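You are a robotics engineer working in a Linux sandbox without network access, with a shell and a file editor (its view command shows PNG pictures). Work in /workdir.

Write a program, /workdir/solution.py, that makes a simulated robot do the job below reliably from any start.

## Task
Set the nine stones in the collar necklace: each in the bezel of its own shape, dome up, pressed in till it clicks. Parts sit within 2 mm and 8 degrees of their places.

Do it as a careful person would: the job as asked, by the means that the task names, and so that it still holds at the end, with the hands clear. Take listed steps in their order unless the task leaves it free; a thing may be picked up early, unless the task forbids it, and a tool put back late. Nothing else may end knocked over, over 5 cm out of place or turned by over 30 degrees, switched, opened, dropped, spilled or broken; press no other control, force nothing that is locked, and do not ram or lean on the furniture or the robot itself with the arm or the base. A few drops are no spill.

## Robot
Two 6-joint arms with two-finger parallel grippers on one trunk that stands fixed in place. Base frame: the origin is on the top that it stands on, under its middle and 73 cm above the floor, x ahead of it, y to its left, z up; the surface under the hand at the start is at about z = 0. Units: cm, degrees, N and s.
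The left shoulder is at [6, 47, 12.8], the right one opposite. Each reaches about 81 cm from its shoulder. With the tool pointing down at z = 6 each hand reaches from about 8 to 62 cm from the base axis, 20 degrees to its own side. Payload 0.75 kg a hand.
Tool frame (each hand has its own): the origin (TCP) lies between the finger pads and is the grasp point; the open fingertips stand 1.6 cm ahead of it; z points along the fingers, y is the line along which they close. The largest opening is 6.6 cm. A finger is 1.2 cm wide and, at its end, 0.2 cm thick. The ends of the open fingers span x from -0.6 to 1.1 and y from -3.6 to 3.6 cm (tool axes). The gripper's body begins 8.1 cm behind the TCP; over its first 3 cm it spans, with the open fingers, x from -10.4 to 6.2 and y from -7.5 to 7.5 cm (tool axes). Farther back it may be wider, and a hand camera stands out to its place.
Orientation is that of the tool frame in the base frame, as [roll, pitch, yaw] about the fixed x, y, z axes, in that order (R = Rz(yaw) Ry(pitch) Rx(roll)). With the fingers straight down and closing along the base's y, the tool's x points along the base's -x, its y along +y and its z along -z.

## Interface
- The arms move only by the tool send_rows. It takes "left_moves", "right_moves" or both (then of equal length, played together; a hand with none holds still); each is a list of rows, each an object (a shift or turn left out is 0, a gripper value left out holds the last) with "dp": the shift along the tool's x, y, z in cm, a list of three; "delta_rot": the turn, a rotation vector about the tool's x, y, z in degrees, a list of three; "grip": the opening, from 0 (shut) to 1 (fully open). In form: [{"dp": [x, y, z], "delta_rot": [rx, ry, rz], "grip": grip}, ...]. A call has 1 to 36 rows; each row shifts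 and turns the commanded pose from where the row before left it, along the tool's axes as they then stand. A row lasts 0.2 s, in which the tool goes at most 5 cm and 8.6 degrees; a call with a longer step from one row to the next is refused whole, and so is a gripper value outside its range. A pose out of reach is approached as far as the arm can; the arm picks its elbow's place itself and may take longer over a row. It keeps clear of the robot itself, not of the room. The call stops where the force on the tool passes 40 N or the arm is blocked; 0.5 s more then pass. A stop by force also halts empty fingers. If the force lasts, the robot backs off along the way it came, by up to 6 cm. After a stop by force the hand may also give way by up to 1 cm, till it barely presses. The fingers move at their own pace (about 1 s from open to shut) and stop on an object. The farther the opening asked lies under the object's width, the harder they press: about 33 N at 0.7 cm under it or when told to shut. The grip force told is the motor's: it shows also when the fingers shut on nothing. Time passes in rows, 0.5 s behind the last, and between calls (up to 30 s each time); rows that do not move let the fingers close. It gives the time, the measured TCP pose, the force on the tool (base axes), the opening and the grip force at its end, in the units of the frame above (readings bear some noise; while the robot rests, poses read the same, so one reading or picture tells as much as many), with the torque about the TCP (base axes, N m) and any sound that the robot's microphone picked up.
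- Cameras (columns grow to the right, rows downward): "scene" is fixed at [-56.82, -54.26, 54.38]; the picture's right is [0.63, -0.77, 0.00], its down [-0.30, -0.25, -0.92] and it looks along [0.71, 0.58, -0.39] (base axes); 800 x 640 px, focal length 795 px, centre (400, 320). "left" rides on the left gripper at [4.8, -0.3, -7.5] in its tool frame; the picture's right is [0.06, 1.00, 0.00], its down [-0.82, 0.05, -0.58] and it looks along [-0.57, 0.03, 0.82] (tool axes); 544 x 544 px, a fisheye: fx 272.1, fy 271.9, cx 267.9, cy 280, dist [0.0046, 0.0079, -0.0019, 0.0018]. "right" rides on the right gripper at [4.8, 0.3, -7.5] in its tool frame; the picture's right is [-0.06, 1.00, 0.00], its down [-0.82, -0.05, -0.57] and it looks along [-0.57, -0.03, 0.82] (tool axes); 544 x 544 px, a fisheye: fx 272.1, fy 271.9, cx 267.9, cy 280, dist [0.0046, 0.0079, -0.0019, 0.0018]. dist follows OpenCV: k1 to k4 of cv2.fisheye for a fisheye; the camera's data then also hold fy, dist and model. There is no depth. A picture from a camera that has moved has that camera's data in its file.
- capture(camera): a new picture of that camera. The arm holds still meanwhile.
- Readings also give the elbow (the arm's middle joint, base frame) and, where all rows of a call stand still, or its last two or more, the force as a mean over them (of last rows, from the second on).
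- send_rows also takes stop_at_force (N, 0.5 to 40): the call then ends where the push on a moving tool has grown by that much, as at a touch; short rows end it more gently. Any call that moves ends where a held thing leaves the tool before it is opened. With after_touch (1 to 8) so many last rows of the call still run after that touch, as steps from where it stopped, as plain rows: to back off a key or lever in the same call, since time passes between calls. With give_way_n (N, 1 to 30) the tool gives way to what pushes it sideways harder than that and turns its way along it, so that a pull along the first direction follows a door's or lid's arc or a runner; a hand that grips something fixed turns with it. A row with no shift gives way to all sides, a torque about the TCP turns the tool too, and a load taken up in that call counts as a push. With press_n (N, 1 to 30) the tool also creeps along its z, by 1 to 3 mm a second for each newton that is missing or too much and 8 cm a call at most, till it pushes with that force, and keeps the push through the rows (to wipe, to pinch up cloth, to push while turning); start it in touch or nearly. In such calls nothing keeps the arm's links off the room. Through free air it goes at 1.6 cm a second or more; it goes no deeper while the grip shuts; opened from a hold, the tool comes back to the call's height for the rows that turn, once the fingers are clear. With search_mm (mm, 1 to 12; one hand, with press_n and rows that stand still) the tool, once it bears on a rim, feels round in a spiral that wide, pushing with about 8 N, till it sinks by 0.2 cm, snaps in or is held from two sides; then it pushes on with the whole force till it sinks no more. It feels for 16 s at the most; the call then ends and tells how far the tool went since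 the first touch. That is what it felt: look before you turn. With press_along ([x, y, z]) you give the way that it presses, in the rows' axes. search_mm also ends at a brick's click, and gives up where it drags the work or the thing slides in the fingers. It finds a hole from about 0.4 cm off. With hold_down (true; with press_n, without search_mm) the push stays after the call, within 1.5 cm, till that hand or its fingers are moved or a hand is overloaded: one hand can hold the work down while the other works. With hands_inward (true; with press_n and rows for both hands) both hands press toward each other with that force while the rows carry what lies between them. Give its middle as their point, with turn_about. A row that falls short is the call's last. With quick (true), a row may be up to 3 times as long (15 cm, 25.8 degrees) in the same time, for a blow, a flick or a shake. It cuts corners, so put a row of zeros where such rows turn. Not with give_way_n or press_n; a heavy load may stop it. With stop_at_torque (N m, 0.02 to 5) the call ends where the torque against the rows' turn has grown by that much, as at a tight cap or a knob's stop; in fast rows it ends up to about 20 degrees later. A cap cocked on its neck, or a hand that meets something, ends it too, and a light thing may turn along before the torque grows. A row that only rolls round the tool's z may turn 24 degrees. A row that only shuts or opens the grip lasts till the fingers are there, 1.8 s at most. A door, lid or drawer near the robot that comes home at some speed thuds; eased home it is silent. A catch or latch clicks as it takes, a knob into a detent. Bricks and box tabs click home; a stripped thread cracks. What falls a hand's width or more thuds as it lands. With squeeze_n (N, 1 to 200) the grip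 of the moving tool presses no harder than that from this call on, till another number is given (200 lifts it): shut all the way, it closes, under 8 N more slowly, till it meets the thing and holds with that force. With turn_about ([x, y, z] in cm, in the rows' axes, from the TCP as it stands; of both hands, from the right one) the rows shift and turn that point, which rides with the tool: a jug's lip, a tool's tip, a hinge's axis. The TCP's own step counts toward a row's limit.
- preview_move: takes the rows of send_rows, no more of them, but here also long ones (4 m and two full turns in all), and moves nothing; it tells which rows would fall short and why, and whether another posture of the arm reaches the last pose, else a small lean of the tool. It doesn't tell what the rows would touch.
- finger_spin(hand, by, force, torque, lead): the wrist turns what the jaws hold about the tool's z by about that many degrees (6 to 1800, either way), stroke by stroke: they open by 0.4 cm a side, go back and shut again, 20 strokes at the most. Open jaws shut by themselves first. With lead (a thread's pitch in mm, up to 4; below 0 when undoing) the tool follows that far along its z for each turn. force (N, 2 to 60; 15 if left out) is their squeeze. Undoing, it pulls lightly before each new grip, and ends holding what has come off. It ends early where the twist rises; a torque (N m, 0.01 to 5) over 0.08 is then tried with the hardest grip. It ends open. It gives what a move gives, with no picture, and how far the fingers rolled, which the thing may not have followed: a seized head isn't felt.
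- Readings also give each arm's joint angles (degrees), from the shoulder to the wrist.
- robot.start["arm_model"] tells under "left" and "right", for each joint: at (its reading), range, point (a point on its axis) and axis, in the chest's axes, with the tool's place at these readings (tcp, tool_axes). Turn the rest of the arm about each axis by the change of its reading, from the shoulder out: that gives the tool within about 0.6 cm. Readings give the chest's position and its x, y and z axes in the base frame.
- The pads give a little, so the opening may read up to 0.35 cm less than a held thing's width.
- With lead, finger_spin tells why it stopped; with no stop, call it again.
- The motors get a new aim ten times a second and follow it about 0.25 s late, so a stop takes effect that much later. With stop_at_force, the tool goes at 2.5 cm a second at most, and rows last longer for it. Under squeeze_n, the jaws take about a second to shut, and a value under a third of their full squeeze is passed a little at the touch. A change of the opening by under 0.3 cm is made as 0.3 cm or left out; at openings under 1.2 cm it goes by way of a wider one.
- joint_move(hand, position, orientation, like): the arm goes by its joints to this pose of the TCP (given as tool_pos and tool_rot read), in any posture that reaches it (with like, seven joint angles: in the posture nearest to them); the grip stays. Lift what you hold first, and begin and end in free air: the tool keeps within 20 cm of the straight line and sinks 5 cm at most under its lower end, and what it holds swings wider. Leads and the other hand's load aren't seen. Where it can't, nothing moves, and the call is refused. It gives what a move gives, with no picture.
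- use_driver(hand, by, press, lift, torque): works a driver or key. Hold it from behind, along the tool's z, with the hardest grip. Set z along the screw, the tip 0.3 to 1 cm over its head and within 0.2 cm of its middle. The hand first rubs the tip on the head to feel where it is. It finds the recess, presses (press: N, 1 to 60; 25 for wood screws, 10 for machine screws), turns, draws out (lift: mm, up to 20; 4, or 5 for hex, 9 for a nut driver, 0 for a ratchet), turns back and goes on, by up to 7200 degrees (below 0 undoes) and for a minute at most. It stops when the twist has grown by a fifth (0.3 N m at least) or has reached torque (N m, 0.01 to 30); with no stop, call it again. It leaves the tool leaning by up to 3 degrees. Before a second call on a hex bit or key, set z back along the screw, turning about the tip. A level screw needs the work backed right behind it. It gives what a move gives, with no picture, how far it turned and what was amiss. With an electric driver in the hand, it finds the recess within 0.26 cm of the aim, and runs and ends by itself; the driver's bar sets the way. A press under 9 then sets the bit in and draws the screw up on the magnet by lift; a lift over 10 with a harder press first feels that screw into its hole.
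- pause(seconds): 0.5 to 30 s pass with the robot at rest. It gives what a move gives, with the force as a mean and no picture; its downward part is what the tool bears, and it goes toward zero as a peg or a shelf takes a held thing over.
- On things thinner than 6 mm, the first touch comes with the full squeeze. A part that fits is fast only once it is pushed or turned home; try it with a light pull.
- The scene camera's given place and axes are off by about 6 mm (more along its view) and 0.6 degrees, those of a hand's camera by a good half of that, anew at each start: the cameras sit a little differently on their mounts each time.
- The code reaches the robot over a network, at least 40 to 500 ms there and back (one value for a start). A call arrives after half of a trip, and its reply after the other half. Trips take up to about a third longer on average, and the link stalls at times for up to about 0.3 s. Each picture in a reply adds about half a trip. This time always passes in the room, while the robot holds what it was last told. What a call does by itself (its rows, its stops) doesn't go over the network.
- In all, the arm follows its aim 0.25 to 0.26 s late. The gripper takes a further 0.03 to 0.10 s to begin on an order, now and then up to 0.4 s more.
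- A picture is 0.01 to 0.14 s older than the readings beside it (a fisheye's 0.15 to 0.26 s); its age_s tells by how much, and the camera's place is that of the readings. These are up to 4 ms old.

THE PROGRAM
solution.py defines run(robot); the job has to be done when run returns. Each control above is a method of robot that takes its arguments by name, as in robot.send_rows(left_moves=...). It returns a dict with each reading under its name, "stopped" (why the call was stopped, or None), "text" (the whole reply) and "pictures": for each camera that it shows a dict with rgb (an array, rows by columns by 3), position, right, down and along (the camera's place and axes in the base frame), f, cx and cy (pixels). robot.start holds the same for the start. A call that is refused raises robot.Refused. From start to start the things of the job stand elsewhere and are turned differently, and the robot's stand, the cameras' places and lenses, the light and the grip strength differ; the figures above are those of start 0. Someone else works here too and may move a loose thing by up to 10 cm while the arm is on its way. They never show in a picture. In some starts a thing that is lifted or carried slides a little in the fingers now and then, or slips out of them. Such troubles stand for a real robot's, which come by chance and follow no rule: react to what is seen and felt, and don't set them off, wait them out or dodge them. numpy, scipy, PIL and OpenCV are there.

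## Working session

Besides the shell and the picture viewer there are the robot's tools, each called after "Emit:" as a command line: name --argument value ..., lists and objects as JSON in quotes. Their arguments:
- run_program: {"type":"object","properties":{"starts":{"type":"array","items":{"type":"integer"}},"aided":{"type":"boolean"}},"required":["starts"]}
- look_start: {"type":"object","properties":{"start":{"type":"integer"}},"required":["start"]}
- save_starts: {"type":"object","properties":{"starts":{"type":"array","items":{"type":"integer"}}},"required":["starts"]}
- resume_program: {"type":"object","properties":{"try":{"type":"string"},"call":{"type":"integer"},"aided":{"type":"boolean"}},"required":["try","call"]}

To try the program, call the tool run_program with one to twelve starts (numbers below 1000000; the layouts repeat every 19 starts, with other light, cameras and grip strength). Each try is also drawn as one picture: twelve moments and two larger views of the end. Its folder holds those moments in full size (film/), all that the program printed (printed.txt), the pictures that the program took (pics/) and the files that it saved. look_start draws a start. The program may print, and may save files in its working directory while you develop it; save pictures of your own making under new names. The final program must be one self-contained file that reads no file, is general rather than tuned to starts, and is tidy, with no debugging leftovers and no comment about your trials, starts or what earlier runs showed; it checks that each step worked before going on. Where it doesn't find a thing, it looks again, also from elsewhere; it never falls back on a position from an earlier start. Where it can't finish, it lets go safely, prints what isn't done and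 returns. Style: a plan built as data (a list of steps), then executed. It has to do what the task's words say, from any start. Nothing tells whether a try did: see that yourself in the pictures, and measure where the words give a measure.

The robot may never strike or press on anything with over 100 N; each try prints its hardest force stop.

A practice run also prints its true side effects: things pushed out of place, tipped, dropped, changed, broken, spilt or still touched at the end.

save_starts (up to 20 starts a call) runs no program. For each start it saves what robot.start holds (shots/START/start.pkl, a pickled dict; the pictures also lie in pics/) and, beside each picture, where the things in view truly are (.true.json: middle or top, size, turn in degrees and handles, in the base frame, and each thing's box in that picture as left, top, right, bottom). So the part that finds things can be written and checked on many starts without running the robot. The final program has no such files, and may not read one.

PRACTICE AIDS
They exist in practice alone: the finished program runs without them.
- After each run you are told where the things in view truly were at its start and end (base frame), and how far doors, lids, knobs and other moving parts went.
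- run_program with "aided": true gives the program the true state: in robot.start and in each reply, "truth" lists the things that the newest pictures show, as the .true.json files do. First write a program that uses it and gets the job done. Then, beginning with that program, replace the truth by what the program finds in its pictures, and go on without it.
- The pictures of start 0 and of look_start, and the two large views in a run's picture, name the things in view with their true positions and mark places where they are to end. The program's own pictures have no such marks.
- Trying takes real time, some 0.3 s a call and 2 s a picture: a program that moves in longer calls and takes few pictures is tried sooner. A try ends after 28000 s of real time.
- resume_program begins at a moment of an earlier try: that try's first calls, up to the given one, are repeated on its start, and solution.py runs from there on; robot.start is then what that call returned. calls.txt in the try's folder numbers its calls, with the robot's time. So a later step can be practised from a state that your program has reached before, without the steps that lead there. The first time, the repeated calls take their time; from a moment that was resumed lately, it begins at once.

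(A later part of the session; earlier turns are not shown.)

Emit:
run_program --starts '[1,3,5,6,7,9,10,12,13,14,15,16]' --aided true

```text
start 1: the program ran to its end; ended at 497 s after 349 calls; force stops 0; side effects: none; picture: runs/016_start1/film.png
truly, at the start (base frame, cm): teardrop stone middle [32.6, -22.0, 1.6], turned -73.0 degrees; oval stone middle [25.1, 10.7, 1.6], turned 148.0 degrees; oval stone middle [18.4, -20.0, 1.6], turned -17.0 degrees; square stone middle [27.1, -26.9, 1.6], turned -30.0 degrees; square stone middle [17.7, 25.5, 0.7], turned -137.0 degrees; hexagonal stone middle [33.3, 11.7, 1.6], turned -4.0 degrees; hexagonal stone middle [22.9, -19.1, 1.6], turned 16.0 degrees; round stone middle [16.8, 9.0, 1.6], turned -34.0 degrees; round stone middle [19.3, -29.5, 1.6], turned 80.0 degrees; collar necklace middle [22.5, -5.5, 1.9], turned -90.0 degrees; grey bead board middle [22.5, -5.5, 0.6], turned -90.0 degrees
truly, at the end (base frame, cm): teardrop stone middle [16.7, -5.5, 3.3], turned -90.0 degrees; oval stone middle [17.8, -2.3, 3.3], turned -91.0 degrees; oval stone middle [17.8, -8.7, 3.3], turned 90.0 degrees; square stone middle [19.7, -11.2, 3.3], turned 89.0 degrees; square stone middle [19.7, 0.2, 3.3], turned -91.0 degrees; hexagonal stone middle [22.4, 1.7, 3.3], turned 90.0 degrees; hexagonal stone middle [22.4, -12.7, 3.3], turned 30.0 degrees; round stone middle [25.2, 2.1, 3.3], turned -47.0 degrees; round stone middle [25.2, -13.1, 3.3], turned 86.0 degrees
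47  -0.11  -0.17 164.9 ]
#326 t=463 STEP lower_in  round left [16.98  8.26  0.89] bezel 7
   #327 t=465 l move [25.53  1.58  4.17] -163 err [-0.27 -0.15  0.05 -0.05 -0.16 -0.17] F [ 0.9 -1.2  3.3] w 1.54
   #328 t=466 l move [25.53  1.58  3.57] -163 err [ 0.06  0.   -0.08  0.24  0.25  0.24] F [ 0.4 -0.4  1.8] w 1.54
   #329 t=468 l touch [25.53  1.58  2.99] -163 err [ 0.08 -0.02  0.15 -0.08 -0.07  0.16] F [0.7 1.9 4.8] w 1.54
   #330 t=470 l grip 2.24 moved [0.04 0.05 0.01] w 2.23 0.0
   #331 t=472 l move [25.66  1.61  4.35] -163 err [ 0.03  0.01  0.03 -0.16 -0.15 -0.03] F [-0.2  0.1 -3.8] w 2.23
   #332 t=473 l move [25.69  1.63  5.8 ] -163 err [ 0.   -0.    0.07 -0.1  -0.02  0.06] F [ 0.5 -1.6 -3.5] w 2.23
#332 t=473 STEP check_seat  round left [16.98  8.26  0.89] bezel 7
   #333 t=473 l calib pts 149 match 0.99 pred miss [-0.    0.02 -0.04 -0.11 -0.05 -0.26]
   #333 t=473 fit_stone round match 0.73 vs guess [ 0.14 -0.01 -0.02 -1.12 -5.33 -0.  ] world [25.67  1.61  2.73 -0.92 -5.3   1.92]
#333 t=473 STEP press  round left [16.98  8.26  0.89] bezel 7
   #336 t=476 l move [25.56  1.63  5.8 ] -163 err [-0.03  0.02  0.01  0.01 -0.    0.1 ] F [-2.3  4.6  0.6] w 0.0
   #337 t=477 l move [25.56  1.63  5.  ] -163 err [-0.02  0.01  0.05 -0.09 -0.04  0.12] F [-0.2 -1.8  2.7] w 0.0
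   #338 t=479 l move [25.56  1.63  4.4 ] -163 err [-0.01 -0.01  0.03 -0.08 -0.05  0.13] F [ 0.9 -1.6  2.9] w 0.0
   #339 t=480 l touch [25.56  1.63  4.  ] -163 err [-0.02  0.02  0.13 -0.08 -0.05  0.14] F [ 0.1 -2.6  6.4] w 0.0
   #340 t=482 l push 8 err [-0.03  0.04  0.05 -0.08 -0.05  0.14] F [ 0.45 -1.23 12.58]
   #341 TEXT ['heard: snap'] None
   #341 t=484 l push 20 err [-0.07  0.03 -0.06 -0.02  0.08  0.04] F [ 0.89 -3.4  24.81]
   #342 t=486 l push 0 err [-0.07  0.03 -0.08 -0.02  0.08  0.04] F [-0.03 -0.76  0.3 ]
   #343 t=488 l move [25.56  1.63  4.9 ] -163 err [ 0.01  0.02 -0.18 -0.06 -0.14 -0.08] F [-0.3  1.3 -3.6] w 0.0
   #344 t=489 l move [25.56  1.63  5.8 ] -163 err [ 0.06 -0.06  0.04 -0.15 -0.16 -0.  ] F [ 0.1 -0.6 -3.1] w 0.0
#344 t=489 STEP inspect 
   #346 t=491 l move [20.02  0.94 10.  ] 180 err [ 0.1  -0.06  0.14 -0.27 -0.07  0.37] F [-0.2 -0.4 -4.8] w 6.58
   #347 t=491 l calib pts 217 match 0.99 pred miss [ 0.02  0.02  0.01  0.1   0.4  -0.03]
    necklace [23.02 -6.06  0.    0.    0.    1.66] loose []
   #349 t=497 l move [32. 47. 20.] 180 err [-0.02 -0.1  -0.02 -0.13 -0.37 -0.12] F [-5.1 -1.3 -4. ] w 6.58
Set: 9
wall 1283 in pictures 623 n 34 in moves 644 clock 497.0

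start 3: the program ran to its end; ended at 480 s after 342 calls; force stops 0; side effects: none; picture: runs/016_start3/film.png
truly, at the start (base frame, cm): teardrop stone middle [26.9, -19.5, 1.6], turned 10.0 degrees; oval stone middle [33.0, 8.9, 1.6], turned 138.0 degrees; oval stone middle [15.2, -22.2, 1.6], turned -87.0 degrees; square stone middle [20.3, -21.3, 1.6], turned -76.0 degrees; square stone middle [11.7, 26.7, 0.7], turned -109.0 degrees; hexagonal stone middle [28.5, 8.6, 1.6], turned -116.0 degrees; hexagonal stone middle [30.8, -27.1, 1.6], turned -40.0 degrees; round stone middle [31.3, -20.5, 1.6], turned 127.0 degrees; round stone middle [15.0, -27.5, 1.6], turned -90.0 degrees
truly, at the end (base frame, cm): teardrop stone middle [16.7, -5.5, 3.3], turned -91.0 degrees; oval stone middle [17.8, -2.3, 3.3], turned -92.0 degrees; oval stone middle [17.8, -8.7, 3.3], turned -92.0 degrees; square stone middle [19.7, -11.2, 3.3], turned 1.0 degrees; square stone middle [19.7, 0.2, 3.3], turned 180.0 degrees; hexagonal stone middle [22.4, 1.7, 3.3], turned -151.0 degrees; hexagonal stone middle [22.4, -12.7, 3.3], turned 29.0 degrees; round stone middle [25.2, 2.1, 3.3], turned -144.0 degrees; round stone middle [25.2, -13.1, 3.3], turned -166.0 degrees
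5  3.49] -151 err [ 0.02  0.07  0.09 -0.24 -0.17 -0.11] F [ 0.9 -0.2  1.5] w 1.79
   #320 t=449 l touch [22.01  1.65  2.91] -151 err [ 0.05  0.01  0.18 -0.06 -0.07 -0.12] F [-1.4  4.3  5.3] w 1.79
   #321 t=451 l grip 2.49 moved [ 0.02 -0.1   0.  ] w 2.49 0.0
   #322 t=452 l move [22.08  1.56  4.29] -152 err [ 0.02 -0.03 -0.07  0.23 -0.01 -0.06] F [ 0.2 -0.7 -3.5] w 2.49
   #323 t=454 l move [22.1   1.53  5.8 ] -152 err [-0.02 -0.01 -0.04  0.09  0.03 -0.05] F [-0.1 -1.4 -3.3] w 2.49
#323 t=454 STEP check_seat  hexagonal left [28.34  8.37  0.89] bezel 5
   #324 t=454 l calib pts 138 match 1.00 pred miss [-0.01 -0.01 -0.01 -0.1   0.12 -0.03]
   #324 t=454 fit_stone hexagonal match 0.81 vs guess [ 0.04  0.03  0.05  2.3  -1.23  0.79] world [22.02  1.69  2.77  2.39 -1.37 -0.06]
#324 t=454 STEP press  hexagonal left [28.34  8.37  0.89] bezel 5
   #327 t=456 l move [21.98  1.66  5.8 ] -152 err [ 0.06 -0.03  0.1  -0.07 -0.44 -0.01] F [ 3.4 -8.  -1.6] w 0.0
   #328 t=458 l move [21.98  1.66  5.  ] -152 err [ 0.08 -0.01 -0.08  0.16 -0.2  -0.13] F [-0.6  0.2  1.6] w 0.0
   #329 t=459 l move [21.98  1.66  4.4 ] -152 err [ 0.1  -0.01  0.    0.16 -0.2  -0.15] F [0.1 0.  1.9] w 0.0
   #330 t=461 l move [21.98  1.66  5.  ] -152 err [ 0.03 -0.08 -0.02 -0.11 -0.12 -0.04] F [ 0.7 -1.8 -2.8] w 0.0
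   #331 t=462 l move [21.98  1.66  4.4 ] -152 err [ 0.02  0.    0.03 -0.07 -0.2  -0.05] F [0.3 0.2 2.2] w 0.0
   #332 t=464 l touch [21.98  1.66  4.  ] -152 err [-0.05 -0.    0.13  0.02  0.07 -0.16] F [-0.2  0.5  3.8] w 0.0
   #333 t=466 l push 8 err [-0.05 -0.02  0.05 -0.16 -0.02 -0.16] F [ 0.3   0.09 12.1 ]
   #334 TEXT ['heard: snap'] None
   #334 t=467 l push 20 err [-0.05  0.   -0.06 -0.12  0.12 -0.07] F [-1.22  3.63 21.11]
   #335 t=469 l push 0 err [-0.05 -0.04 -0.08 -0.21  0.07 -0.17] F [ 0.24  0.01 -0.19]
   #336 t=471 l move [21.98  1.66  4.9 ] -152 err [-0.06 -0.   -0.03 -0.2   0.06 -0.14] F [ 0.  -1.  -2.8] w 0.0
   #337 t=472 l move [21.98  1.66  5.8 ] -152 err [-0.07 -0.02 -0.   -0.2   0.06 -0.12] F [ 0.2 -0.6 -3.4] w 0.0
#337 t=472 STEP inspect 
   #339 t=475 l move [18.99  1.41 10.  ] 180 err [-0.1  -0.02  0.15 -0.2   0.03  0.52] F [ 0.3 -1.  -2.8] w 6.6
   #340 t=475 l calib pts 206 match 0.99 pred miss [-0.01 -0.04  0.04  0.03 -0.06 -0.04]
    necklace [21.99 -5.59  0.    0.    0.   -0.87] loose []
   #342 t=480 l move [32. 47. 20.] 180 err [-0.13  0.05 -0.12 -0.28 -0.01  0.39] F [-4.1 -0.8 -3.7] w 6.6
Set: 9
wall 1291 in pictures 631 n 35 in moves 643 clock 480.1

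start 5: the program ran to its end; ended at 520 s after 342 calls; force stops 0; side effects: none; picture: runs/016_start5/film.png
truly, at the start (base frame, cm): teardrop stone middle [22.5, -27.0, 1.6], turned -55.0 degrees; oval stone middle [20.3, 12.0, 1.6], turned -29.0 degrees; oval stone middle [15.5, -21.0, 1.6], turned -70.0 degrees; square stone middle [32.6, -22.5, 1.6], turned -118.0 degrees; square stone middle [16.2, 25.5, 0.7], turned -73.0 degrees; hexagonal stone middle [24.6, 11.6, 1.6], turned 36.0 degrees; hexagonal stone middle [20.3, -19.6, 1.6], turned -143.0 degrees; round stone middle [33.9, 12.8, 1.6], turned -114.0 degrees; round stone middle [15.0, -27.5, 1.6], turned -90.0 degrees
truly, at the end (base frame, cm): teardrop stone middle [16.7, -5.5, 3.3], turned -90.0 degrees; oval stone middle [17.8, -2.3, 3.3], turned 90.0 degrees; oval stone middle [17.8, -8.7, 3.3], turned -92.0 degrees; square stone middle [19.7, -11.2, 3.3], turned 0.0 degrees; square stone middle [19.7, 0.2, 3.3], turned 179.0 degrees; hexagonal stone middle [22.4, 1.7, 3.3], turned 30.0 degrees; hexagonal stone middle [22.4, -12.7, 3.3], turned -90.0 degrees; round stone middle [25.2, 2.1, 3.3], turned -129.0 degrees; round stone middle [25.2, -13.1, 3.3], turned -74.0 degrees
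.69   0.05 164.8 ]
#319 t=484 STEP lower_in  round left [33.92 12.98  0.89] bezel 7
   #320 t=486 l move [25.23  2.26  4.1 ] -164 err [ 0.    0.07 -0.05 -0.03 -0.07 -0.08] F [ 0.3 -0.2  2.5] w 1.55
   #321 t=488 l move [25.23  2.26  3.5 ] -164 err [ 0.03  0.01  0.03 -0.13 -0.09 -0.11] F [ 0.1 -0.8  1.9] w 1.55
   #322 t=489 l touch [25.23  2.26  2.92] -164 err [ 0.04 -0.03  0.18 -0.23 -0.11 -0.03] F [ 2.3 -4.3  9.8] w 1.55
   #323 t=491 l grip 2.25 moved [-0.   -0.   -0.21] w 2.26 0.1
   #324 t=492 l move [25.27  2.22  4.08] -164 err [-0.02  0.03 -0.01 -0.08 -0.05 -0.03] F [ 0.1 -0.4 -4.4] w 2.26
   #325 t=494 l move [25.25  2.25  5.8 ] -164 err [ 0.01 -0.05  0.02 -0.18 -0.08  0.  ] F [ 0.3  0.1 -4.5] w 2.26
#325 t=494 STEP check_seat  round left [33.92 12.98  0.89] bezel 7
   #326 t=494 l calib pts 141 match 0.99 pred miss [ 0.    0.01 -0.02 -0.06 -0.03 -0.06]
   #326 t=494 fit_stone round match 0.90 vs guess [ 0.11  0.01 -0.02  1.7  -5.42  0.  ] world [25.37  2.27  2.71  1.78 -5.38  0.55]
#326 t=494 STEP press  round left [33.92 12.98  0.89] bezel 7
   #329 t=497 l move [25.27  2.27  5.8 ] -164 err [ 0.08 -0.11 -0.05 -0.22  0.02 -0.19] F [-2.1  6.2  0. ] w 0.0
   #330 t=499 l move [25.27  2.27  5.  ] -164 err [-0.01 -0.03  0.03 -0.14  0.06 -0.24] F [ 1.6 -0.4  2.6] w 0.0
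   #331 t=500 l move [25.27  2.27  4.4 ] -164 err [-0.06  0.02 -0.04  0.05  0.13 -0.28] F [ 1.  -2.   1.8] w 0.0
   #332 t=502 l touch [25.27  2.27  4.  ] -164 err [-0.01 -0.04  0.11 -0.15  0.08 -0.2 ] F [ 0.4 -0.7  4.5] w 0.0
   #333 t=504 l push 8 err [-0.02 -0.02  0.03 -0.05  0.11 -0.2 ] F [-0.19  0.21 11.85]
   #334 TEXT ['heard: snap'] None
   #334 t=506 l push 20 err [-0.04  0.01 -0.06  0.05  0.14 -0.2 ] F [-1.07  2.02 20.51]
   #335 t=508 l push 0 err [-0.07  0.08 -0.11  0.14  0.16 -0.2 ] F [ 0.24  0.14 -0.2 ]
   #336 t=510 l move [25.27  2.27  4.9 ] -164 err [-0.05  0.01 -0.06 -0.14  0.07 -0.25] F [ 0.2 -0.5 -3.5] w 0.0
   #337 t=511 l move [25.27  2.27  5.8 ] -164 err [-0.04  0.01 -0.02 -0.04  0.08 -0.19] F [ 0.6  0.1 -3.7] w 0.0
#337 t=511 STEP inspect 
   #339 t=514 l move [19.57  1.64 10.  ] 180 err [-0.13 -0.18  0.02 -0.18 -0.07  0.23] F [ 1.3 -2.3 -3.1] w 6.59
   #340 t=514 l calib pts 211 match 0.98 pred miss [-0.    0.01  0.05  0.14 -0.15  0.06]
    necklace [22.57 -5.36  0.    0.    0.    0.5 ] loose []
   #342 t=520 l move [32. 47. 20.] 180 err [ 0.05  0.07 -0.08 -0.03  0.13  0.34] F [-4.3 -1.5 -2.4] w 6.59
Set: 9
wall 1299 in pictures 582 n 34 in moves 699 clock 519.6

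start 6: the program ran to its end; ended at 599 s after 416 calls; force stops 0; side effects: none; picture: runs/016_start6/film.png
truly, at the start (base frame, cm): teardrop stone middle [22.5, -17.0, 1.6], turned -55.0 degrees; oval stone middle [32.6, 23.0, 1.6], turned 33.0 degrees; oval stone middle [29.1, -9.7, 1.6], turned -177.0 degrees; square stone middle [22.3, -9.7, 1.6], turned -114.0 degrees; square stone middle [15.6, 29.6, 1.6], turned -1.0 degrees; hexagonal stone middle [15.3, 20.8, 1.6], turned 24.0 degrees; hexagonal stone middle [27.4, -16.6, 1.6], turned -149.0 degrees; round stone middle [23.1, 19.3, 1.6], turned 12.0 degrees; round stone middle [13.8, -15.3, 1.6], turned -166.0 degrees; collar necklace middle [22.5, 4.5, 1.9], turned -90.0 degrees; grey bead board middle [22.5, 4.5, 0.6], turned -90.0 degrees
truly, at the end (base frame, cm): teardrop stone middle [16.7, 4.5, 3.3], turned -91.0 degrees; oval stone middle [17.8, 7.7, 3.3], turned -90.0 degrees; oval stone middle [17.8, 1.3, 3.3], turned -90.0 degrees; square stone middle [19.7, -1.2, 3.3], turned 0.0 degrees; square stone middle [19.7, 10.3, 3.3], turned -90.0 degrees; hexagonal stone middle [22.3, 11.7, 3.3], turned -29.0 degrees; hexagonal stone middle [22.4, -2.7, 3.3], turned -90.0 degrees; round stone middle [25.2, 12.1, 3.3], turned -1.0 degrees; round stone middle [25.2, -3.1, 3.3], turned -150.0 degrees
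p 2.25 moved [ 0.04  0.01 -0.  ] w 2.25 0.1
   #394 t=568 l move [25.35 12.14  4.22] -164 err [ 0.08 -0.14 -0.02 -0.19 -0.05 -0.  ] F [-0.2 -0.2 -4.3] w 2.25
   #395 t=570 l move [25.43 12.    5.8 ] -164 err [ 0.05 -0.08  0.02  0.1   0.03 -0.  ] F [-1.1 -0.3 -3.7] w 2.25
#395 t=570 STEP check_seat  round left [25.3  12.21  2.74] bezel 7
   #396 t=570 l calib pts 159 match 1.00 pred miss [ 0.01 -0.01  0.02 -0.03 -0.06  0.08]
   #396 t=570 fit_stone round match 0.77 vs guess [ 0.07 -0.02 -0.01  0.5  -3.62  0.  ] world [25.35 12.19  2.67  0.54 -3.56  0.59]
#396 t=570 STEP press  round left [25.3  12.21  2.74] bezel 7
   #399 t=572 l move [25.28 12.2   5.8 ] -164 err [-0.   -0.01  0.08 -0.1   0.07 -0.  ] F [ 4.4 -5.3 -1.1] w 0.0
   #400 t=574 l move [25.28 12.2   5.  ] -164 err [ 0.02 -0.09  0.02 -0.2   0.04  0.  ] F [0.2 0.  3.5] w 0.0
   #401 t=575 l move [25.28 12.2   4.4 ] -164 err [-0.03 -0.03  0.12 -0.19  0.04  0.  ] F [0.1 0.1 2.4] w 0.0
   #402 t=577 l move [25.28 12.2   5.  ] -164 err [ 0.07 -0.01  0.02  0.05 -0.1   0.1 ] F [ 1.1 -0.3 -4.3] w 0.0
   #403 t=578 l move [25.28 12.2   4.4 ] -164 err [ 0.02  0.06 -0.13 -0.14 -0.15  0.1 ] F [-0.9 -0.6  2.2] w 0.0
   #404 t=580 l move [25.28 12.2   5.  ] -164 err [-0.05 -0.04  0.04 -0.13  0.16  0.2 ] F [-1.1  0.5 -3.7] w 0.0
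   #405 t=581 l move [25.28 12.2   4.4 ] -164 err [ 0.04 -0.05  0.    0.12  0.03  0.1 ] F [ 1.1 -0.5  1.9] w 0.0
   #406 t=583 l touch [25.28 12.2   4.  ] -164 err [-0.01 -0.01  0.1   0.03 -0.    0.11] F [ 0.2 -0.5  5.3] w 0.0
   #407 t=585 l push 8 err [-0.02  0.    0.02  0.03 -0.    0.11] F [ 0.11 -0.35 11.11]
   #408 TEXT ['heard: snap'] None
   #408 t=587 l push 20 err [ 0.    0.02 -0.08  0.03 -0.    0.11] F [ 1.63 -3.32 21.69]
   #409 t=589 l push 0 err [ 0.04  0.   -0.09  0.12  0.03  0.11] F [-0.1   0.89 -0.93]
   #410 t=590 l move [25.28 12.2   4.9 ] -164 err [ 0.    0.06  0.01 -0.07 -0.03  0.1 ] F [ 1.   0.1 -3.9] w 0.0
   #411 t=592 l move [25.28 12.2   5.8 ] -164 err [-0.03  0.13  0.06 -0.07 -0.03  0.1 ] F [-0.1 -0.2 -3.1] w 0.0
#411 t=592 STEP inspect 
   #413 t=594 l move [19.61 11.56 10.  ] 180 err [-0.04 -0.22  0.01  0.02  0.12  0.06] F [ 0.2 -1.  -3.5] w 6.56
   #414 t=594 l calib pts 212 match 0.89 pred miss [-0.    0.02  0.01  0.1   0.04  0.12]
    necklace [22.61  4.56  0.    0.    0.    0.67] loose []
   #416 t=599 l move [32. 47. 20.] 180 err [-0.11  0.17 -0.11 -0.21  0.01  0.13] F [-3.3 -0.9 -3.4] w 6.56
Set: 9
wall 1396 in pictures 585 n 37 in moves 792 clock 599.1

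start 7: the program ran to its end; ended at 466 s after 333 calls; force stops 0; side effects: none; picture: runs/016_start7/film.png
truly, at the start (base frame, cm): teardrop stone middle [18.5, -16.6, 1.6], turned 2.0 degrees; oval stone middle [32.5, 13.6, 1.6], turned -135.0 degrees; oval stone middle [14.4, -18.6, 1.6], turned -4.0 degrees; square stone middle [33.6, -14.4, 1.6], turned -45.0 degrees; square stone middle [16.2, 29.7, 0.7], turned -8.0 degrees; hexagonal stone middle [20.9, 19.6, 1.6], turned 172.0 degrees; hexagonal stone middle [28.5, -20.3, 1.6], turned -93.0 degrees; round stone middle [27.7, 16.9, 1.6], turned -85.0 degrees; round stone middle [15.0, -22.5, 1.6], turned -90.0 degrees; collar necklace middle [22.5, -0.5, 1.9], turned -90.0 degrees; grey bead board middle [22.5, -0.5, 0.6], turned -90.0 degrees
truly, at the end (base frame, cm): teardrop stone middle [16.7, -0.5, 3.3], turned -90.0 degrees; oval stone middle [17.8, 2.7, 3.3], turned 90.0 degrees; oval stone middle [17.8, -3.7, 3.3], turned 90.0 degrees; square stone middle [19.7, -6.2, 3.3], turned 90.0 degrees; square stone middle [19.7, 5.3, 3.3], turned -90.0 degrees; hexagonal stone middle [22.3, 6.7, 3.3], turned 149.0 degrees; hexagonal stone middle [22.3, -7.7, 3.3], turned -30.0 degrees; round stone middle [25.2, 7.1, 3.3], turned -103.0 degrees; round stone middle [25.2, -8.1, 3.3], turned -78.0 degrees
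  held [ -0.07   0.    -0.46  -0.01   0.09 164.95]
#310 t=434 STEP lower_in  round left [27.79 16.54  0.89] bezel 7
   #311 t=436 l move [24.63  6.89  4.16] -168 err [ 0.04  0.    0.05  0.15 -0.03  0.02] F [ 1.5 -1.8  2.6] w 1.54
   #312 t=438 l move [24.63  6.89  3.56] -168 err [0.01 0.03 0.02 0.23 0.08 0.02] F [ 0.2 -0.5  2.1] w 1.54
   #313 t=439 l touch [24.63  6.89  2.98] -168 err [ 0.04 -0.04  0.15 -0.05 -0.06  0.03] F [ 0.2 -0.2  6.9] w 1.54
   #314 t=440 l grip 2.24 moved [-0.02 -0.01 -0.16] w 2.23 0.1
   #315 t=442 l move [24.65  6.84  4.16] -168 err [ 0.02 -0.05  0.03 -0.38 -0.16 -0.01] F [-0.3  0.4 -3.4] w 2.23
   #316 t=443 l move [24.67  6.79  5.8 ] -168 err [ 0.03 -0.07  0.01 -0.    0.01 -0.02] F [ 0.4 -1.1 -3.1] w 2.23
#316 t=443 STEP check_seat  round left [27.79 16.54  0.89] bezel 7
   #317 t=443 l calib pts 164 match 1.00 pred miss [ 0.   -0.   -0.02 -0.1  -0.05 -0.01]
   #317 t=443 fit_stone round match 0.92 vs guess [ 0.05  0.01 -0.02  0.48 -3.72 -0.  ] world [24.75  6.91  2.71  0.48 -3.69 -3.  ]
#317 t=443 STEP press  round left [27.79 16.54  0.89] bezel 7
   #320 t=446 l move [24.7  6.9  5.8] -168 err [ 0.06 -0.15  0.09 -0.49 -0.33 -0.  ] F [-1.5  3.8  0.2] w 0.0
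   #321 t=447 l move [24.7  6.9  5. ] -168 err [ 0.01  0.05  0.03  0.07 -0.04  0.01] F [ 0.8 -1.   2.6] w 0.0
   #322 t=449 l move [24.7  6.9  4.4] -168 err [ 0.04  0.05  0.07 -0.03 -0.06  0.01] F [ 1.6 -1.   2.9] w 0.0
   #323 t=450 l touch [24.7  6.9  4. ] -168 err [ 0.04  0.01  0.08 -0.02 -0.06  0.02] F [ 1.2 -0.2  5.2] w 0.0
   #324 t=452 l push 8 err [ 0.04  0.01 -0.   -0.02 -0.06  0.02] F [ 1.49 -2.7  13.51]
   #325 TEXT ['heard: snap'] None
   #325 t=454 l push 20 err [ 0.03  0.06 -0.08  0.07 -0.05  0.02] F [ 1.29 -1.9  23.67]
   #326 t=456 l push 0 err [-0.02  0.12 -0.13  0.34  0.2   0.11] F [-1.44  2.94 -1.33]
   #327 t=457 l move [24.7  6.9  4.9] -168 err [0.02 0.03 0.03 0.06 0.06 0.01] F [ 0.3  1.  -3.6] w 0.0
   #328 t=459 l move [24.7  6.9  5.8] -168 err [ 0.05 -0.03 -0.    0.14  0.18 -0.01] F [-1.1  0.3 -3. ] w 0.0
#328 t=459 STEP inspect 
   #330 t=461 l move [18.54  6.45 10.  ] 180 err [-0.02  0.   -0.07 -0.07 -0.02  0.2 ] F [-0.4  0.8 -4.4] w 6.6
   #331 t=461 l calib pts 218 match 0.96 pred miss [ 0.   -0.04  0.06  0.15 -0.23 -0.09]
    necklace [21.54 -0.55  0.    0.    0.   -3.02] loose []
   #333 t=466 l move [32. 47. 20.] 180 err [-0.22 -0.05 -0.02 -0.17 -0.17  0.22] F [-4.3 -1.2 -3.1] w 6.6
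Set: 9
wall 1228 in pictures 625 n 34 in moves 587 clock 466.0

start 9: the program ran to its end; ended at 556 s after 351 calls; force stops 0; side effects: none; picture: runs/016_start9/film.png
truly, at the start (base frame, cm): teardrop stone middle [19.8, -24.4, 1.6], turned 41.0 degrees; oval stone middle [20.8, 15.8, 1.6], turned 105.0 degrees; oval stone middle [14.2, -20.3, 1.6], turned 67.0 degrees; square stone middle [21.0, -19.6, 1.6], turned -159.0 degrees; square stone middle [11.8, 19.2, 1.6], turned -145.0 degrees; hexagonal stone middle [24.9, 11.9, 1.6], turned -178.0 degrees; hexagonal stone middle [30.0, -21.0, 1.6], turned -54.0 degrees; round stone middle [30.4, 14.7, 1.6], turned -4.0 degrees; round stone middle [15.0, -27.5, 1.6], turned -90.0 degrees
truly, at the end (base frame, cm): teardrop stone middle [16.7, -5.5, 3.3], turned -90.0 degrees; oval stone middle [17.8, -2.3, 3.3], turned -90.0 degrees; oval stone middle [17.8, -8.7, 3.3], turned 90.0 degrees; square stone middle [19.7, -11.2, 3.3], turned -90.0 degrees; square stone middle [19.7, 0.2, 3.3], turned 89.0 degrees; hexagonal stone middle [22.4, 1.7, 3.3], turned 150.0 degrees; hexagonal stone middle [22.4, -12.7, 3.3], turned -29.0 degrees; round stone middle [25.2, 2.1, 3.3], turned -19.0 degrees; round stone middle [25.2, -13.1, 3.3], turned -75.0 degrees
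0.6    0.32  -0.07 164.92]
#328 t=518 STEP lower_in  round left [30.37 14.26  0.9 ] bezel 7
   #329 t=521 l move [25.18  1.68  4.3 ] -165 err [ 0.01  0.03 -0.02  0.02 -0.04  0.3 ] F [-0.2 -0.6  2.7] w 1.55
   #330 t=523 l move [25.18  1.68  3.7 ] -165 err [ 0.06 -0.01 -0.03  0.05 -0.15  0.34] F [-0.1 -0.7  1.7] w 1.55
   #331 t=524 l touch [25.18  1.68  3.12] -165 err [ 0.02  0.02  0.15 -0.09 -0.09 -0.03] F [-2.   2.6  4.3] w 1.55
   #332 t=526 l grip 2.25 moved [-0.01  0.06 -0.29] w 2.25 0.3
   #333 t=528 l move [25.19  1.76  4.19] -165 err [ 0.03 -0.05 -0.01  0.18  0.08  0.01] F [ 1.  -0.8 -2.6] w 2.25
   #334 t=529 l move [25.22  1.7   5.8 ] -165 err [ 0.04 -0.08  0.06  0.01 -0.06 -0.02] F [ 0.9 -1.6 -4. ] w 2.25
#334 t=529 STEP check_seat  round left [30.37 14.26  0.9 ] bezel 7
   #335 t=529 l calib pts 106 match 0.99 pred miss [ 0.03  0.03 -0.02 -0.16 -0.25 -0.27]
   #335 t=529 fit_stone round match 0.82 vs guess [ 0.07  0.02  0.01  1.73 -2.88 -0.  ] world [25.13  1.69  2.75  1.9  -2.62  0.04]
#335 t=529 STEP press  round left [30.37 14.26  0.9 ] bezel 7
   #338 t=533 l move [25.1   1.69  5.8 ] -165 err [-0.07 -0.08  0.11 -0.14 -0.03 -0.39] F [ 3.1 -7.  -1.5] w 0.0
   #339 t=534 l move [25.1   1.69  5.  ] -165 err [-0.01 -0.1  -0.13  0.01  0.2  -0.22] F [-0.7 -1.3  3.7] w 0.0
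   #340 t=536 l move [25.1   1.69  4.4 ] -165 err [-0.02 -0.04 -0.04 -0.09  0.16 -0.18] F [ 0.4 -1.3  2.4] w 0.0
   #341 t=538 l touch [25.1   1.69  4.  ] -165 err [-0.03  0.04  0.08 -0.08  0.15 -0.16] F [-0.6 -0.7  4.8] w 0.0
   #342 t=540 l push 8 err [-0.09  0.18 -0.04  0.11  0.2  -0.25] F [-0.07 -0.19 11.56]
   #343 TEXT ['heard: snap'] None
   #343 t=542 l push 20 err [-0.09  0.07 -0.11 -0.18  0.12 -0.24] F [ 0.45 -0.69 20.64]
   #344 t=544 l push 0 err [-0.06  0.1  -0.13  0.11  0.2  -0.15] F [ 0.72 -2.78 -0.71]
   #345 t=546 l move [25.1   1.69  4.9 ] -165 err [-0.06  0.09  0.03 -0.09  0.17 -0.11] F [-0.4  0.2 -4.6] w 0.0
   #346 t=547 l move [25.1   1.69  5.8 ] -165 err [-0.07  0.06  0.1  -0.1   0.19 -0.18] F [-0.2 -0.7 -3.9] w 0.0
#346 t=547 STEP inspect 
   #348 t=550 l move [19.31  1.09 10.  ] 180 err [ 0.11  0.06 -0.05 -0.31 -0.04  0.23] F [ 0.  -1.9 -2.7] w 6.6
   #349 t=550 l calib pts 200 match 0.95 pred miss [-0.    0.01  0.    0.09  0.12  0.07]
    necklace [22.31 -5.91  0.    0.    0.   -0.23] loose []
   #351 t=556 l move [32. 47. 20.] 180 err [0.08 0.18 0.02 0.21 0.23 0.2 ] F [-4.  -0.5 -2.2] w 6.6
Set: 9
wall 1290 in pictures 562 n 34 in moves 711 clock 555.8

start 10: the program ran to its end; ended at 470 s after 333 calls; force stops 0; side effects: none; picture: runs/016_start10/film.png
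truly, at the start (base frame, cm): teardrop stone middle [24.5, -21.8, 1.6], turned -141.0 degrees; oval stone middle [16.3, 17.5, 1.6], turned 41.0 degrees; oval stone middle [15.0, -21.2, 1.6], turned 99.0 degrees; square stone middle [22.1, -15.6, 1.6], turned 16.0 degrees; square stone middle [8.1, 27.0, 0.7], turned -176.0 degrees; hexagonal stone middle [25.5, 21.0, 1.6], turned -80.0 degrees; hexagonal stone middle [32.1, -22.5, 1.6], turned 106.0 degrees; round stone middle [31.2, 20.4, 1.6], turned -150.0 degrees; round stone middle [19.0, -23.0, 1.6], turned 120.0 degrees; collar necklace middle [22.5, -0.5, 1.9], turned -90.0 degrees; grey bead board middle [22.5, -0.5, 0.6], turned -90.0 degrees
truly, at the end (base frame, cm): teardrop stone middle [16.7, -0.5, 3.3], turned -91.0 degrees; oval stone middle [17.8, 2.7, 3.3], turned -89.0 degrees; oval stone middle [17.8, -3.7, 3.3], turned 89.0 degrees; square stone middle [19.7, -6.2, 3.3], turned 91.0 degrees; square stone middle [19.7, 5.3, 3.3], turned 90.0 degrees; hexagonal stone middle [22.4, 6.7, 3.3], turned -150.0 degrees; hexagonal stone middle [22.4, -7.7, 3.3], turned 150.0 degrees; round stone middle [25.2, 7.1, 3.3], turned -165.0 degrees; round stone middle [25.2, -8.1, 3.3], turned 134.0 degrees
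 0.63   0.63 164.91]
#310 t=437 STEP lower_in  round left [31.54 20.19  0.89] bezel 7
   #311 t=439 l move [25.34  6.82  4.12] -165 err [-0.07  0.12 -0.11  0.14 -0.01  0.17] F [-1.4  1.4  0.9] w 1.58
   #312 t=440 l move [25.34  6.82  3.52] -165 err [ 0.02 -0.04  0.1  -0.33 -0.16  0.22] F [ 1.  -1.4  2.2] w 1.58
   #313 t=442 l touch [25.34  6.82  2.94] -165 err [ 0.02 -0.01  0.21 -0.14 -0.14 -0.03] F [-0.8  2.5  3.7] w 1.58
   #314 t=443 l grip 2.28 moved [-0.05 -0.   -0.19] w 2.29 0.1
   #315 t=445 l move [25.31  6.81  4.16] -165 err [ 0.06  0.   -0.09  0.1  -0.01  0.07] F [ 0.3  0.1 -3.4] w 2.29
   #316 t=446 l move [25.37  6.81  5.8 ] -165 err [-0.01 -0.02 -0.03  0.09  0.01 -0.1 ] F [ 0.8 -1.4 -2.7] w 2.29
#316 t=446 STEP check_seat  round left [31.54 20.19  0.89] bezel 7
   #317 t=446 l calib pts 143 match 0.99 pred miss [-0.02 -0.    0.02 -0.04 -0.16 -0.1 ]
   #317 t=446 fit_stone round match 0.80 vs guess [ 0.1   0.04 -0.    2.35 -4.88  0.  ] world [25.56  6.89  2.68  2.38 -4.73 -0.28]
#317 t=446 STEP press  round left [31.54 20.19  0.89] bezel 7
   #320 t=449 l move [25.44  6.84  5.8 ] -165 err [-0.01  0.02 -0.04 -0.14  0.19 -0.21] F [-2.4  6.9  0. ] w 0.0
   #321 t=451 l move [25.44  6.84  5.  ] -165 err [ 0.   -0.05  0.06  0.09  0.11 -0.43] F [ 0.4 -0.7  1.8] w 0.0
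   #322 t=452 l move [25.44  6.84  4.4 ] -165 err [-0.05 -0.05  0.02 -0.02  0.16 -0.36] F [ 0.  -1.5  2.4] w 0.0
   #323 t=454 l touch [25.44  6.84  4.  ] -165 err [-0.09  0.01  0.1   0.05  0.06  0.08] F [-0.7 -0.1  4.4] w 0.0
   #324 t=456 l push 8 err [-0.11 -0.01  0.03 -0.05  0.03  0.09] F [ 0.73 -2.82 13.29]
   #325 TEXT ['heard: snap'] None
   #325 t=458 l push 20 err [-0.11 -0.02 -0.08 -0.07  0.12  0.1 ] F [ 1.82 -3.69 22.95]
   #326 t=460 l push 0 err [-0.06  0.03 -0.12  0.04  0.05 -0.  ] F [ 0.61 -1.13 -0.67]
   #327 t=461 l move [25.44  6.84  4.9 ] -165 err [-0.04  0.04  0.03  0.08 -0.1  -0.01] F [ 0.1  0.4 -3. ] w 0.0
   #328 t=463 l move [25.44  6.84  5.8 ] -165 err [ 0.02  0.01  0.01 -0.01 -0.18 -0.01] F [ 0.3  0.5 -3.3] w 0.0
#328 t=463 STEP inspect 
   #330 t=465 l move [19.63  6.25 10.  ] 180 err [-0.06 -0.03  0.08 -0.29 -0.34  0.48] F [ 0.7 -0.4 -2.7] w 6.6
   #331 t=465 l calib pts 210 match 0.99 pred miss [-0.    0.06  0.03  0.2  -0.2   0.01]
    necklace [22.63 -0.75  0.    0.    0.   -0.38] loose []
   #333 t=470 l move [32. 47. 20.] 180 err [ 0.12  0.   -0.1  -0.09 -0.01  0.48] F [-4.7 -0.6 -2.6] w 6.6
Set: 9
wall 1228 in pictures 579 n 34 in moves 632 clock 470.2

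start 12: the program ran to its end; ended at 491 s after 341 calls; force stops 0; side effects: none; picture: runs/016_start12/film.png
truly, at the start (base frame, cm): teardrop stone middle [22.5, -27.0, 1.6], turned -55.0 degrees; oval stone middle [16.7, 14.5, 1.6], turned 135.0 degrees; oval stone middle [18.6, -19.9, 1.6], turned 50.0 degrees; square stone middle [32.9, -25.5, 1.6], turned 179.0 degrees; square stone middle [10.2, 25.0, 0.7], turned 42.0 degrees; hexagonal stone middle [33.6, 14.2, 1.6], turned 67.0 degrees; hexagonal stone middle [14.4, -19.6, 1.6], turned 97.0 degrees; round stone middle [26.5, 14.2, 1.6], turned -133.0 degrees; round stone middle [17.8, -28.5, 1.6], turned -45.0 degrees
truly, at the end (base frame, cm): teardrop stone middle [16.7, -5.5, 3.3], turned -91.0 degrees; oval stone middle [17.8, -2.3, 3.3], turned -91.0 degrees; oval stone middle [17.8, -8.7, 3.3], turned 89.0 degrees; square stone middle [19.7, -11.2, 3.3], turned -90.0 degrees; square stone middle [19.7, 0.3, 3.3], turned 90.0 degrees; hexagonal stone middle [22.4, 1.7, 3.3], turned -151.0 degrees; hexagonal stone middle [22.4, -12.7, 3.3], turned 150.0 degrees; round stone middle [25.2, 2.1, 3.3], turned -146.0 degrees; round stone middle [25.2, -13.1, 3.3], turned -29.0 degrees
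.04   0.14 164.91]
#318 t=457 STEP lower_in  round left [26.91 13.91  0.9 ] bezel 7
   #319 t=459 l move [25.86  1.81  4.16] -164 err [-0.06 -0.05 -0.04  0.16  0.22 -0.37] F [ 0.6 -0.8  1.7] w 1.54
   #320 t=460 l move [25.86  1.81  3.56] -164 err [ 0.03  0.05 -0.07  0.35 -0.06 -0.52] F [ 0.2 -0.6  1.9] w 1.54
   #321 t=462 l touch [25.86  1.81  2.98] -164 err [ 0.02  0.    0.1  -0.03 -0.19 -0.39] F [ 1.4 -3.5  7.9] w 1.54
   #322 t=463 l grip 2.24 moved [ 0.    0.01 -0.14] w 2.22 0.0
   #323 t=465 l move [25.88  1.82  4.14] -164 err [ 0.03 -0.16 -0.13 -0.2  -0.03  0.03] F [-0.6 -0.1 -3.6] w 2.22
   #324 t=466 l move [25.91  1.65  5.8 ] -164 err [ 0.02 -0.1   0.05 -0.3  -0.06 -0.02] F [-0.4  0.1 -3.3] w 2.22
#324 t=466 STEP check_seat  round left [26.91 13.91  0.9 ] bezel 7
   #325 t=466 l calib pts 154 match 0.95 pred miss [ 0.    0.02 -0.03 -0.07  0.1   0.01]
   #325 t=466 fit_stone round match 0.83 vs guess [ 0.08 -0.02 -0.01  0.11 -5.48 -0.  ] world [25.88  1.77  2.74  0.24 -5.58  1.22]
#325 t=466 STEP press  round left [26.91 13.91  0.9 ] bezel 7
   #328 t=469 l move [25.8   1.81  5.8 ] -164 err [ 0.    0.07 -0.04  0.14 -0.01  0.01] F [ 0.6 -1.4  0. ] w 0.0
   #329 t=470 l move [25.8   1.81  5.  ] -164 err [-0.01  0.08 -0.02  0.21  0.1  -0.04] F [ 1.8 -1.2  2.1] w 0.0
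   #330 t=472 l move [25.8   1.81  4.4 ] -164 err [-0.03  0.04  0.06  0.12  0.06 -0.01] F [ 0.1 -1.2  2.3] w 0.0
   #331 t=474 l touch [25.8   1.81  4.  ] -164 err [-0.02  0.07  0.11  0.13  0.05  0.01] F [ 0.1 -0.5  4.5] w 0.0
   #332 t=476 l push 8 err [-0.01  0.07  0.04  0.03  0.02  0.02] F [ 1.5  -2.66 13.24]
   #333 TEXT ['heard: snap'] None
   #333 t=478 l push 20 err [ 0.01  0.1  -0.07 -0.06 -0.02  0.03] F [ 1.76 -4.13 23.37]
   #334 t=479 l push 0 err [ 0.02  0.11 -0.1   0.06 -0.08 -0.07] F [ 0.52 -0.26 -0.41]
   #335 t=481 l move [25.8   1.81  4.9 ] -164 err [ 0.02  0.01  0.01 -0.2  -0.25 -0.03] F [ 0.6  0.8 -4.4] w 0.0
   #336 t=482 l move [25.8   1.81  5.8 ] -164 err [ 0.07 -0.06  0.05 -0.21 -0.23  0.  ] F [ 0.   0.3 -3.9] w 0.0
#336 t=482 STEP inspect 
   #338 t=485 l move [20.2   1.15 10.  ] 180 err [-0.14 -0.1   0.02 -0.26 -0.18  0.15] F [ 0.5 -0.9 -3.2] w 6.56
   #339 t=485 l calib pts 215 match 0.91 pred miss [ 0.01  0.02 -0.01  0.04 -0.08 -0.04]
    necklace [23.2  -5.85  0.    0.    0.    1.23] loose []
   #341 t=491 l move [32. 47. 20.] 180 err [ 0.04  0.08  0.1  -0.32 -0.41  0.37] F [-4.9 -1.  -3.3] w 6.56
Set: 9
wall 1245 in pictures 591 n 34 in moves 638 clock 490.6

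start 13: the program ran to its end; ended at 423 s after 335 calls; force stops 0; side effects: none; picture: runs/016_start13/film.png
truly, at the start (base frame, cm): teardrop stone middle [20.3, -27.1, 1.6], turned -163.0 degrees; oval stone middle [30.0, 13.8, 1.6], turned -50.0 degrees; oval stone middle [19.9, -19.4, 1.6], turned 41.0 degrees; square stone middle [33.6, -19.9, 1.6], turned 176.0 degrees; square stone middle [14.4, 24.8, 0.7], turned -124.0 degrees; hexagonal stone middle [21.4, 14.1, 1.6], turned -37.0 degrees; hexagonal stone middle [29.2, -22.8, 1.6], turned 30.0 degrees; round stone middle [25.5, 7.9, 1.6], turned -40.0 degrees; round stone middle [15.0, -27.5, 1.6], turned -90.0 degrees
truly, at the end (base frame, cm): teardrop stone middle [16.7, -5.5, 3.3], turned -90.0 degrees; oval stone middle [17.8, -2.3, 3.3], turned 90.0 degrees; oval stone middle [17.8, -8.7, 3.3], turned 90.0 degrees; square stone middle [19.7, -11.2, 3.3], turned -90.0 degrees; square stone middle [19.7, 0.2, 3.3], turned -1.0 degrees; hexagonal stone middle [22.3, 1.7, 3.3], turned 90.0 degrees; hexagonal stone middle [22.4, -12.7, 3.3], turned 90.0 degrees; round stone middle [25.2, 2.1, 3.3], turned -82.0 degrees; round stone middle [25.2, -13.1, 3.3], turned -73.0 degrees
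.18  -0.21 164.87]
#312 t=393 STEP lower_in  round left [25.75  7.89  0.89] bezel 7
   #313 t=395 l move [25.7   2.09  4.14] -163 err [ 0.04  0.03  0.14 -0.14  0.05  0.21] F [-1.  -0.3  2.4] w 1.54
   #314 t=396 l move [25.7   2.09  3.54] -163 err [ 0.04 -0.04  0.08 -0.05  0.08  0.2 ] F [ 0.4 -0.5  2.7] w 1.54
   #315 t=397 l touch [25.7   2.09  2.96] -163 err [ 0.03 -0.03  0.12  0.14 -0.16 -0.2 ] F [ 1.2 -1.4  7. ] w 1.54
   #316 t=399 l grip 2.24 moved [-0.05 -0.02  0.01] w 2.24 0.2
   #317 t=401 l move [25.68  2.03  4.28] -163 err [ 0.04 -0.06 -0.04  0.1   0.03  0.01] F [-0.1  0.3 -3.7] w 2.24
   #318 t=402 l move [25.72  1.97  5.8 ] -163 err [ 0.04 -0.06  0.07  0.   -0.    0.02] F [ 0.3 -0.4 -4.3] w 2.24
#318 t=402 STEP check_seat  round left [25.75  7.89  0.89] bezel 7
   #319 t=402 l calib pts 137 match 0.99 pred miss [-0.02  0.02 -0.04 -0.13 -0.16 -0.25]
   #319 t=402 fit_stone round match 0.89 vs guess [ 0.08 -0.01 -0.   -0.03 -3.97 -0.  ] world [25.77  2.03  2.75  0.18 -3.81  2.36]
#319 t=402 STEP press  round left [25.75  7.89  0.89] bezel 7
   #322 t=404 l move [25.69  2.06  5.8 ] -163 err [ 0.03 -0.05  0.15 -0.15 -0.06 -0.  ] F [ 3.8 -9.7  0.5] w 0.0
   #323 t=405 l move [25.69  2.06  5.  ] -163 err [ 0.05 -0.02 -0.08 -0.02 -0.12 -0.11] F [-0.3 -0.5  2.3] w 0.0
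   #324 t=407 l move [25.69  2.06  4.4 ] -163 err [ 0.04  0.02  0.04  0.01 -0.22 -0.12] F [-0.6 -1.1  2.6] w 0.0
   #325 t=408 l touch [25.69  2.06  4.  ] -163 err [ 0.03 -0.03  0.06 -0.12 -0.15 -0.12] F [ 0.7 -4.5  7.5] w 0.0
   #326 t=410 l push 8 err [ 0.01 -0.02 -0.01 -0.12 -0.15 -0.12] F [ 0.37  0.39 12.08]
   #327 TEXT ['heard: snap'] None
   #327 t=412 l push 20 err [ 0.01  0.   -0.12  0.07 -0.09 -0.12] F [-0.76  1.93 20.42]
   #328 t=413 l push 0 err [-0.01  0.04 -0.14  0.13  0.04 -0.02] F [-0.07 -0.28 -1.23]
   #329 t=415 l move [25.69  2.06  4.9 ] -163 err [-0.04  0.08 -0.07 -0.12 -0.16 -0.02] F [ 0.4  0.  -4.1] w 0.0
   #330 t=416 l move [25.69  2.06  5.8 ] -163 err [ 0.01  0.05 -0.03 -0.11 -0.16 -0.01] F [ 0.5 -0.5 -3.3] w 0.0
#330 t=416 STEP inspect 
   #332 t=418 l move [20.21  1.35 10.  ] 180 err [-0.14 -0.09  0.14 -0.16 -0.06  0.1 ] F [ 1.2 -2.9 -1.5] w 6.61
   #333 t=418 l calib pts 204 match 1.00 pred miss [ 0.   -0.    0.03  0.23 -0.31 -0.02]
    necklace [23.21 -5.65  0.    0.    0.    2.12] loose []
   #335 t=423 l move [32. 47. 20.] 180 err [ 0.01 -0.13 -0.13 -0.1   0.18  0.15] F [-4.6 -0.6 -3.1] w 6.61
Set: 9
wall 1163 in pictures 583 n 34 in moves 564 clock 423.2

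start 14: the program ran to its end; ended at 542 s after 390 calls; force stops 0; side effects: none; picture: runs/016_start14/film.png
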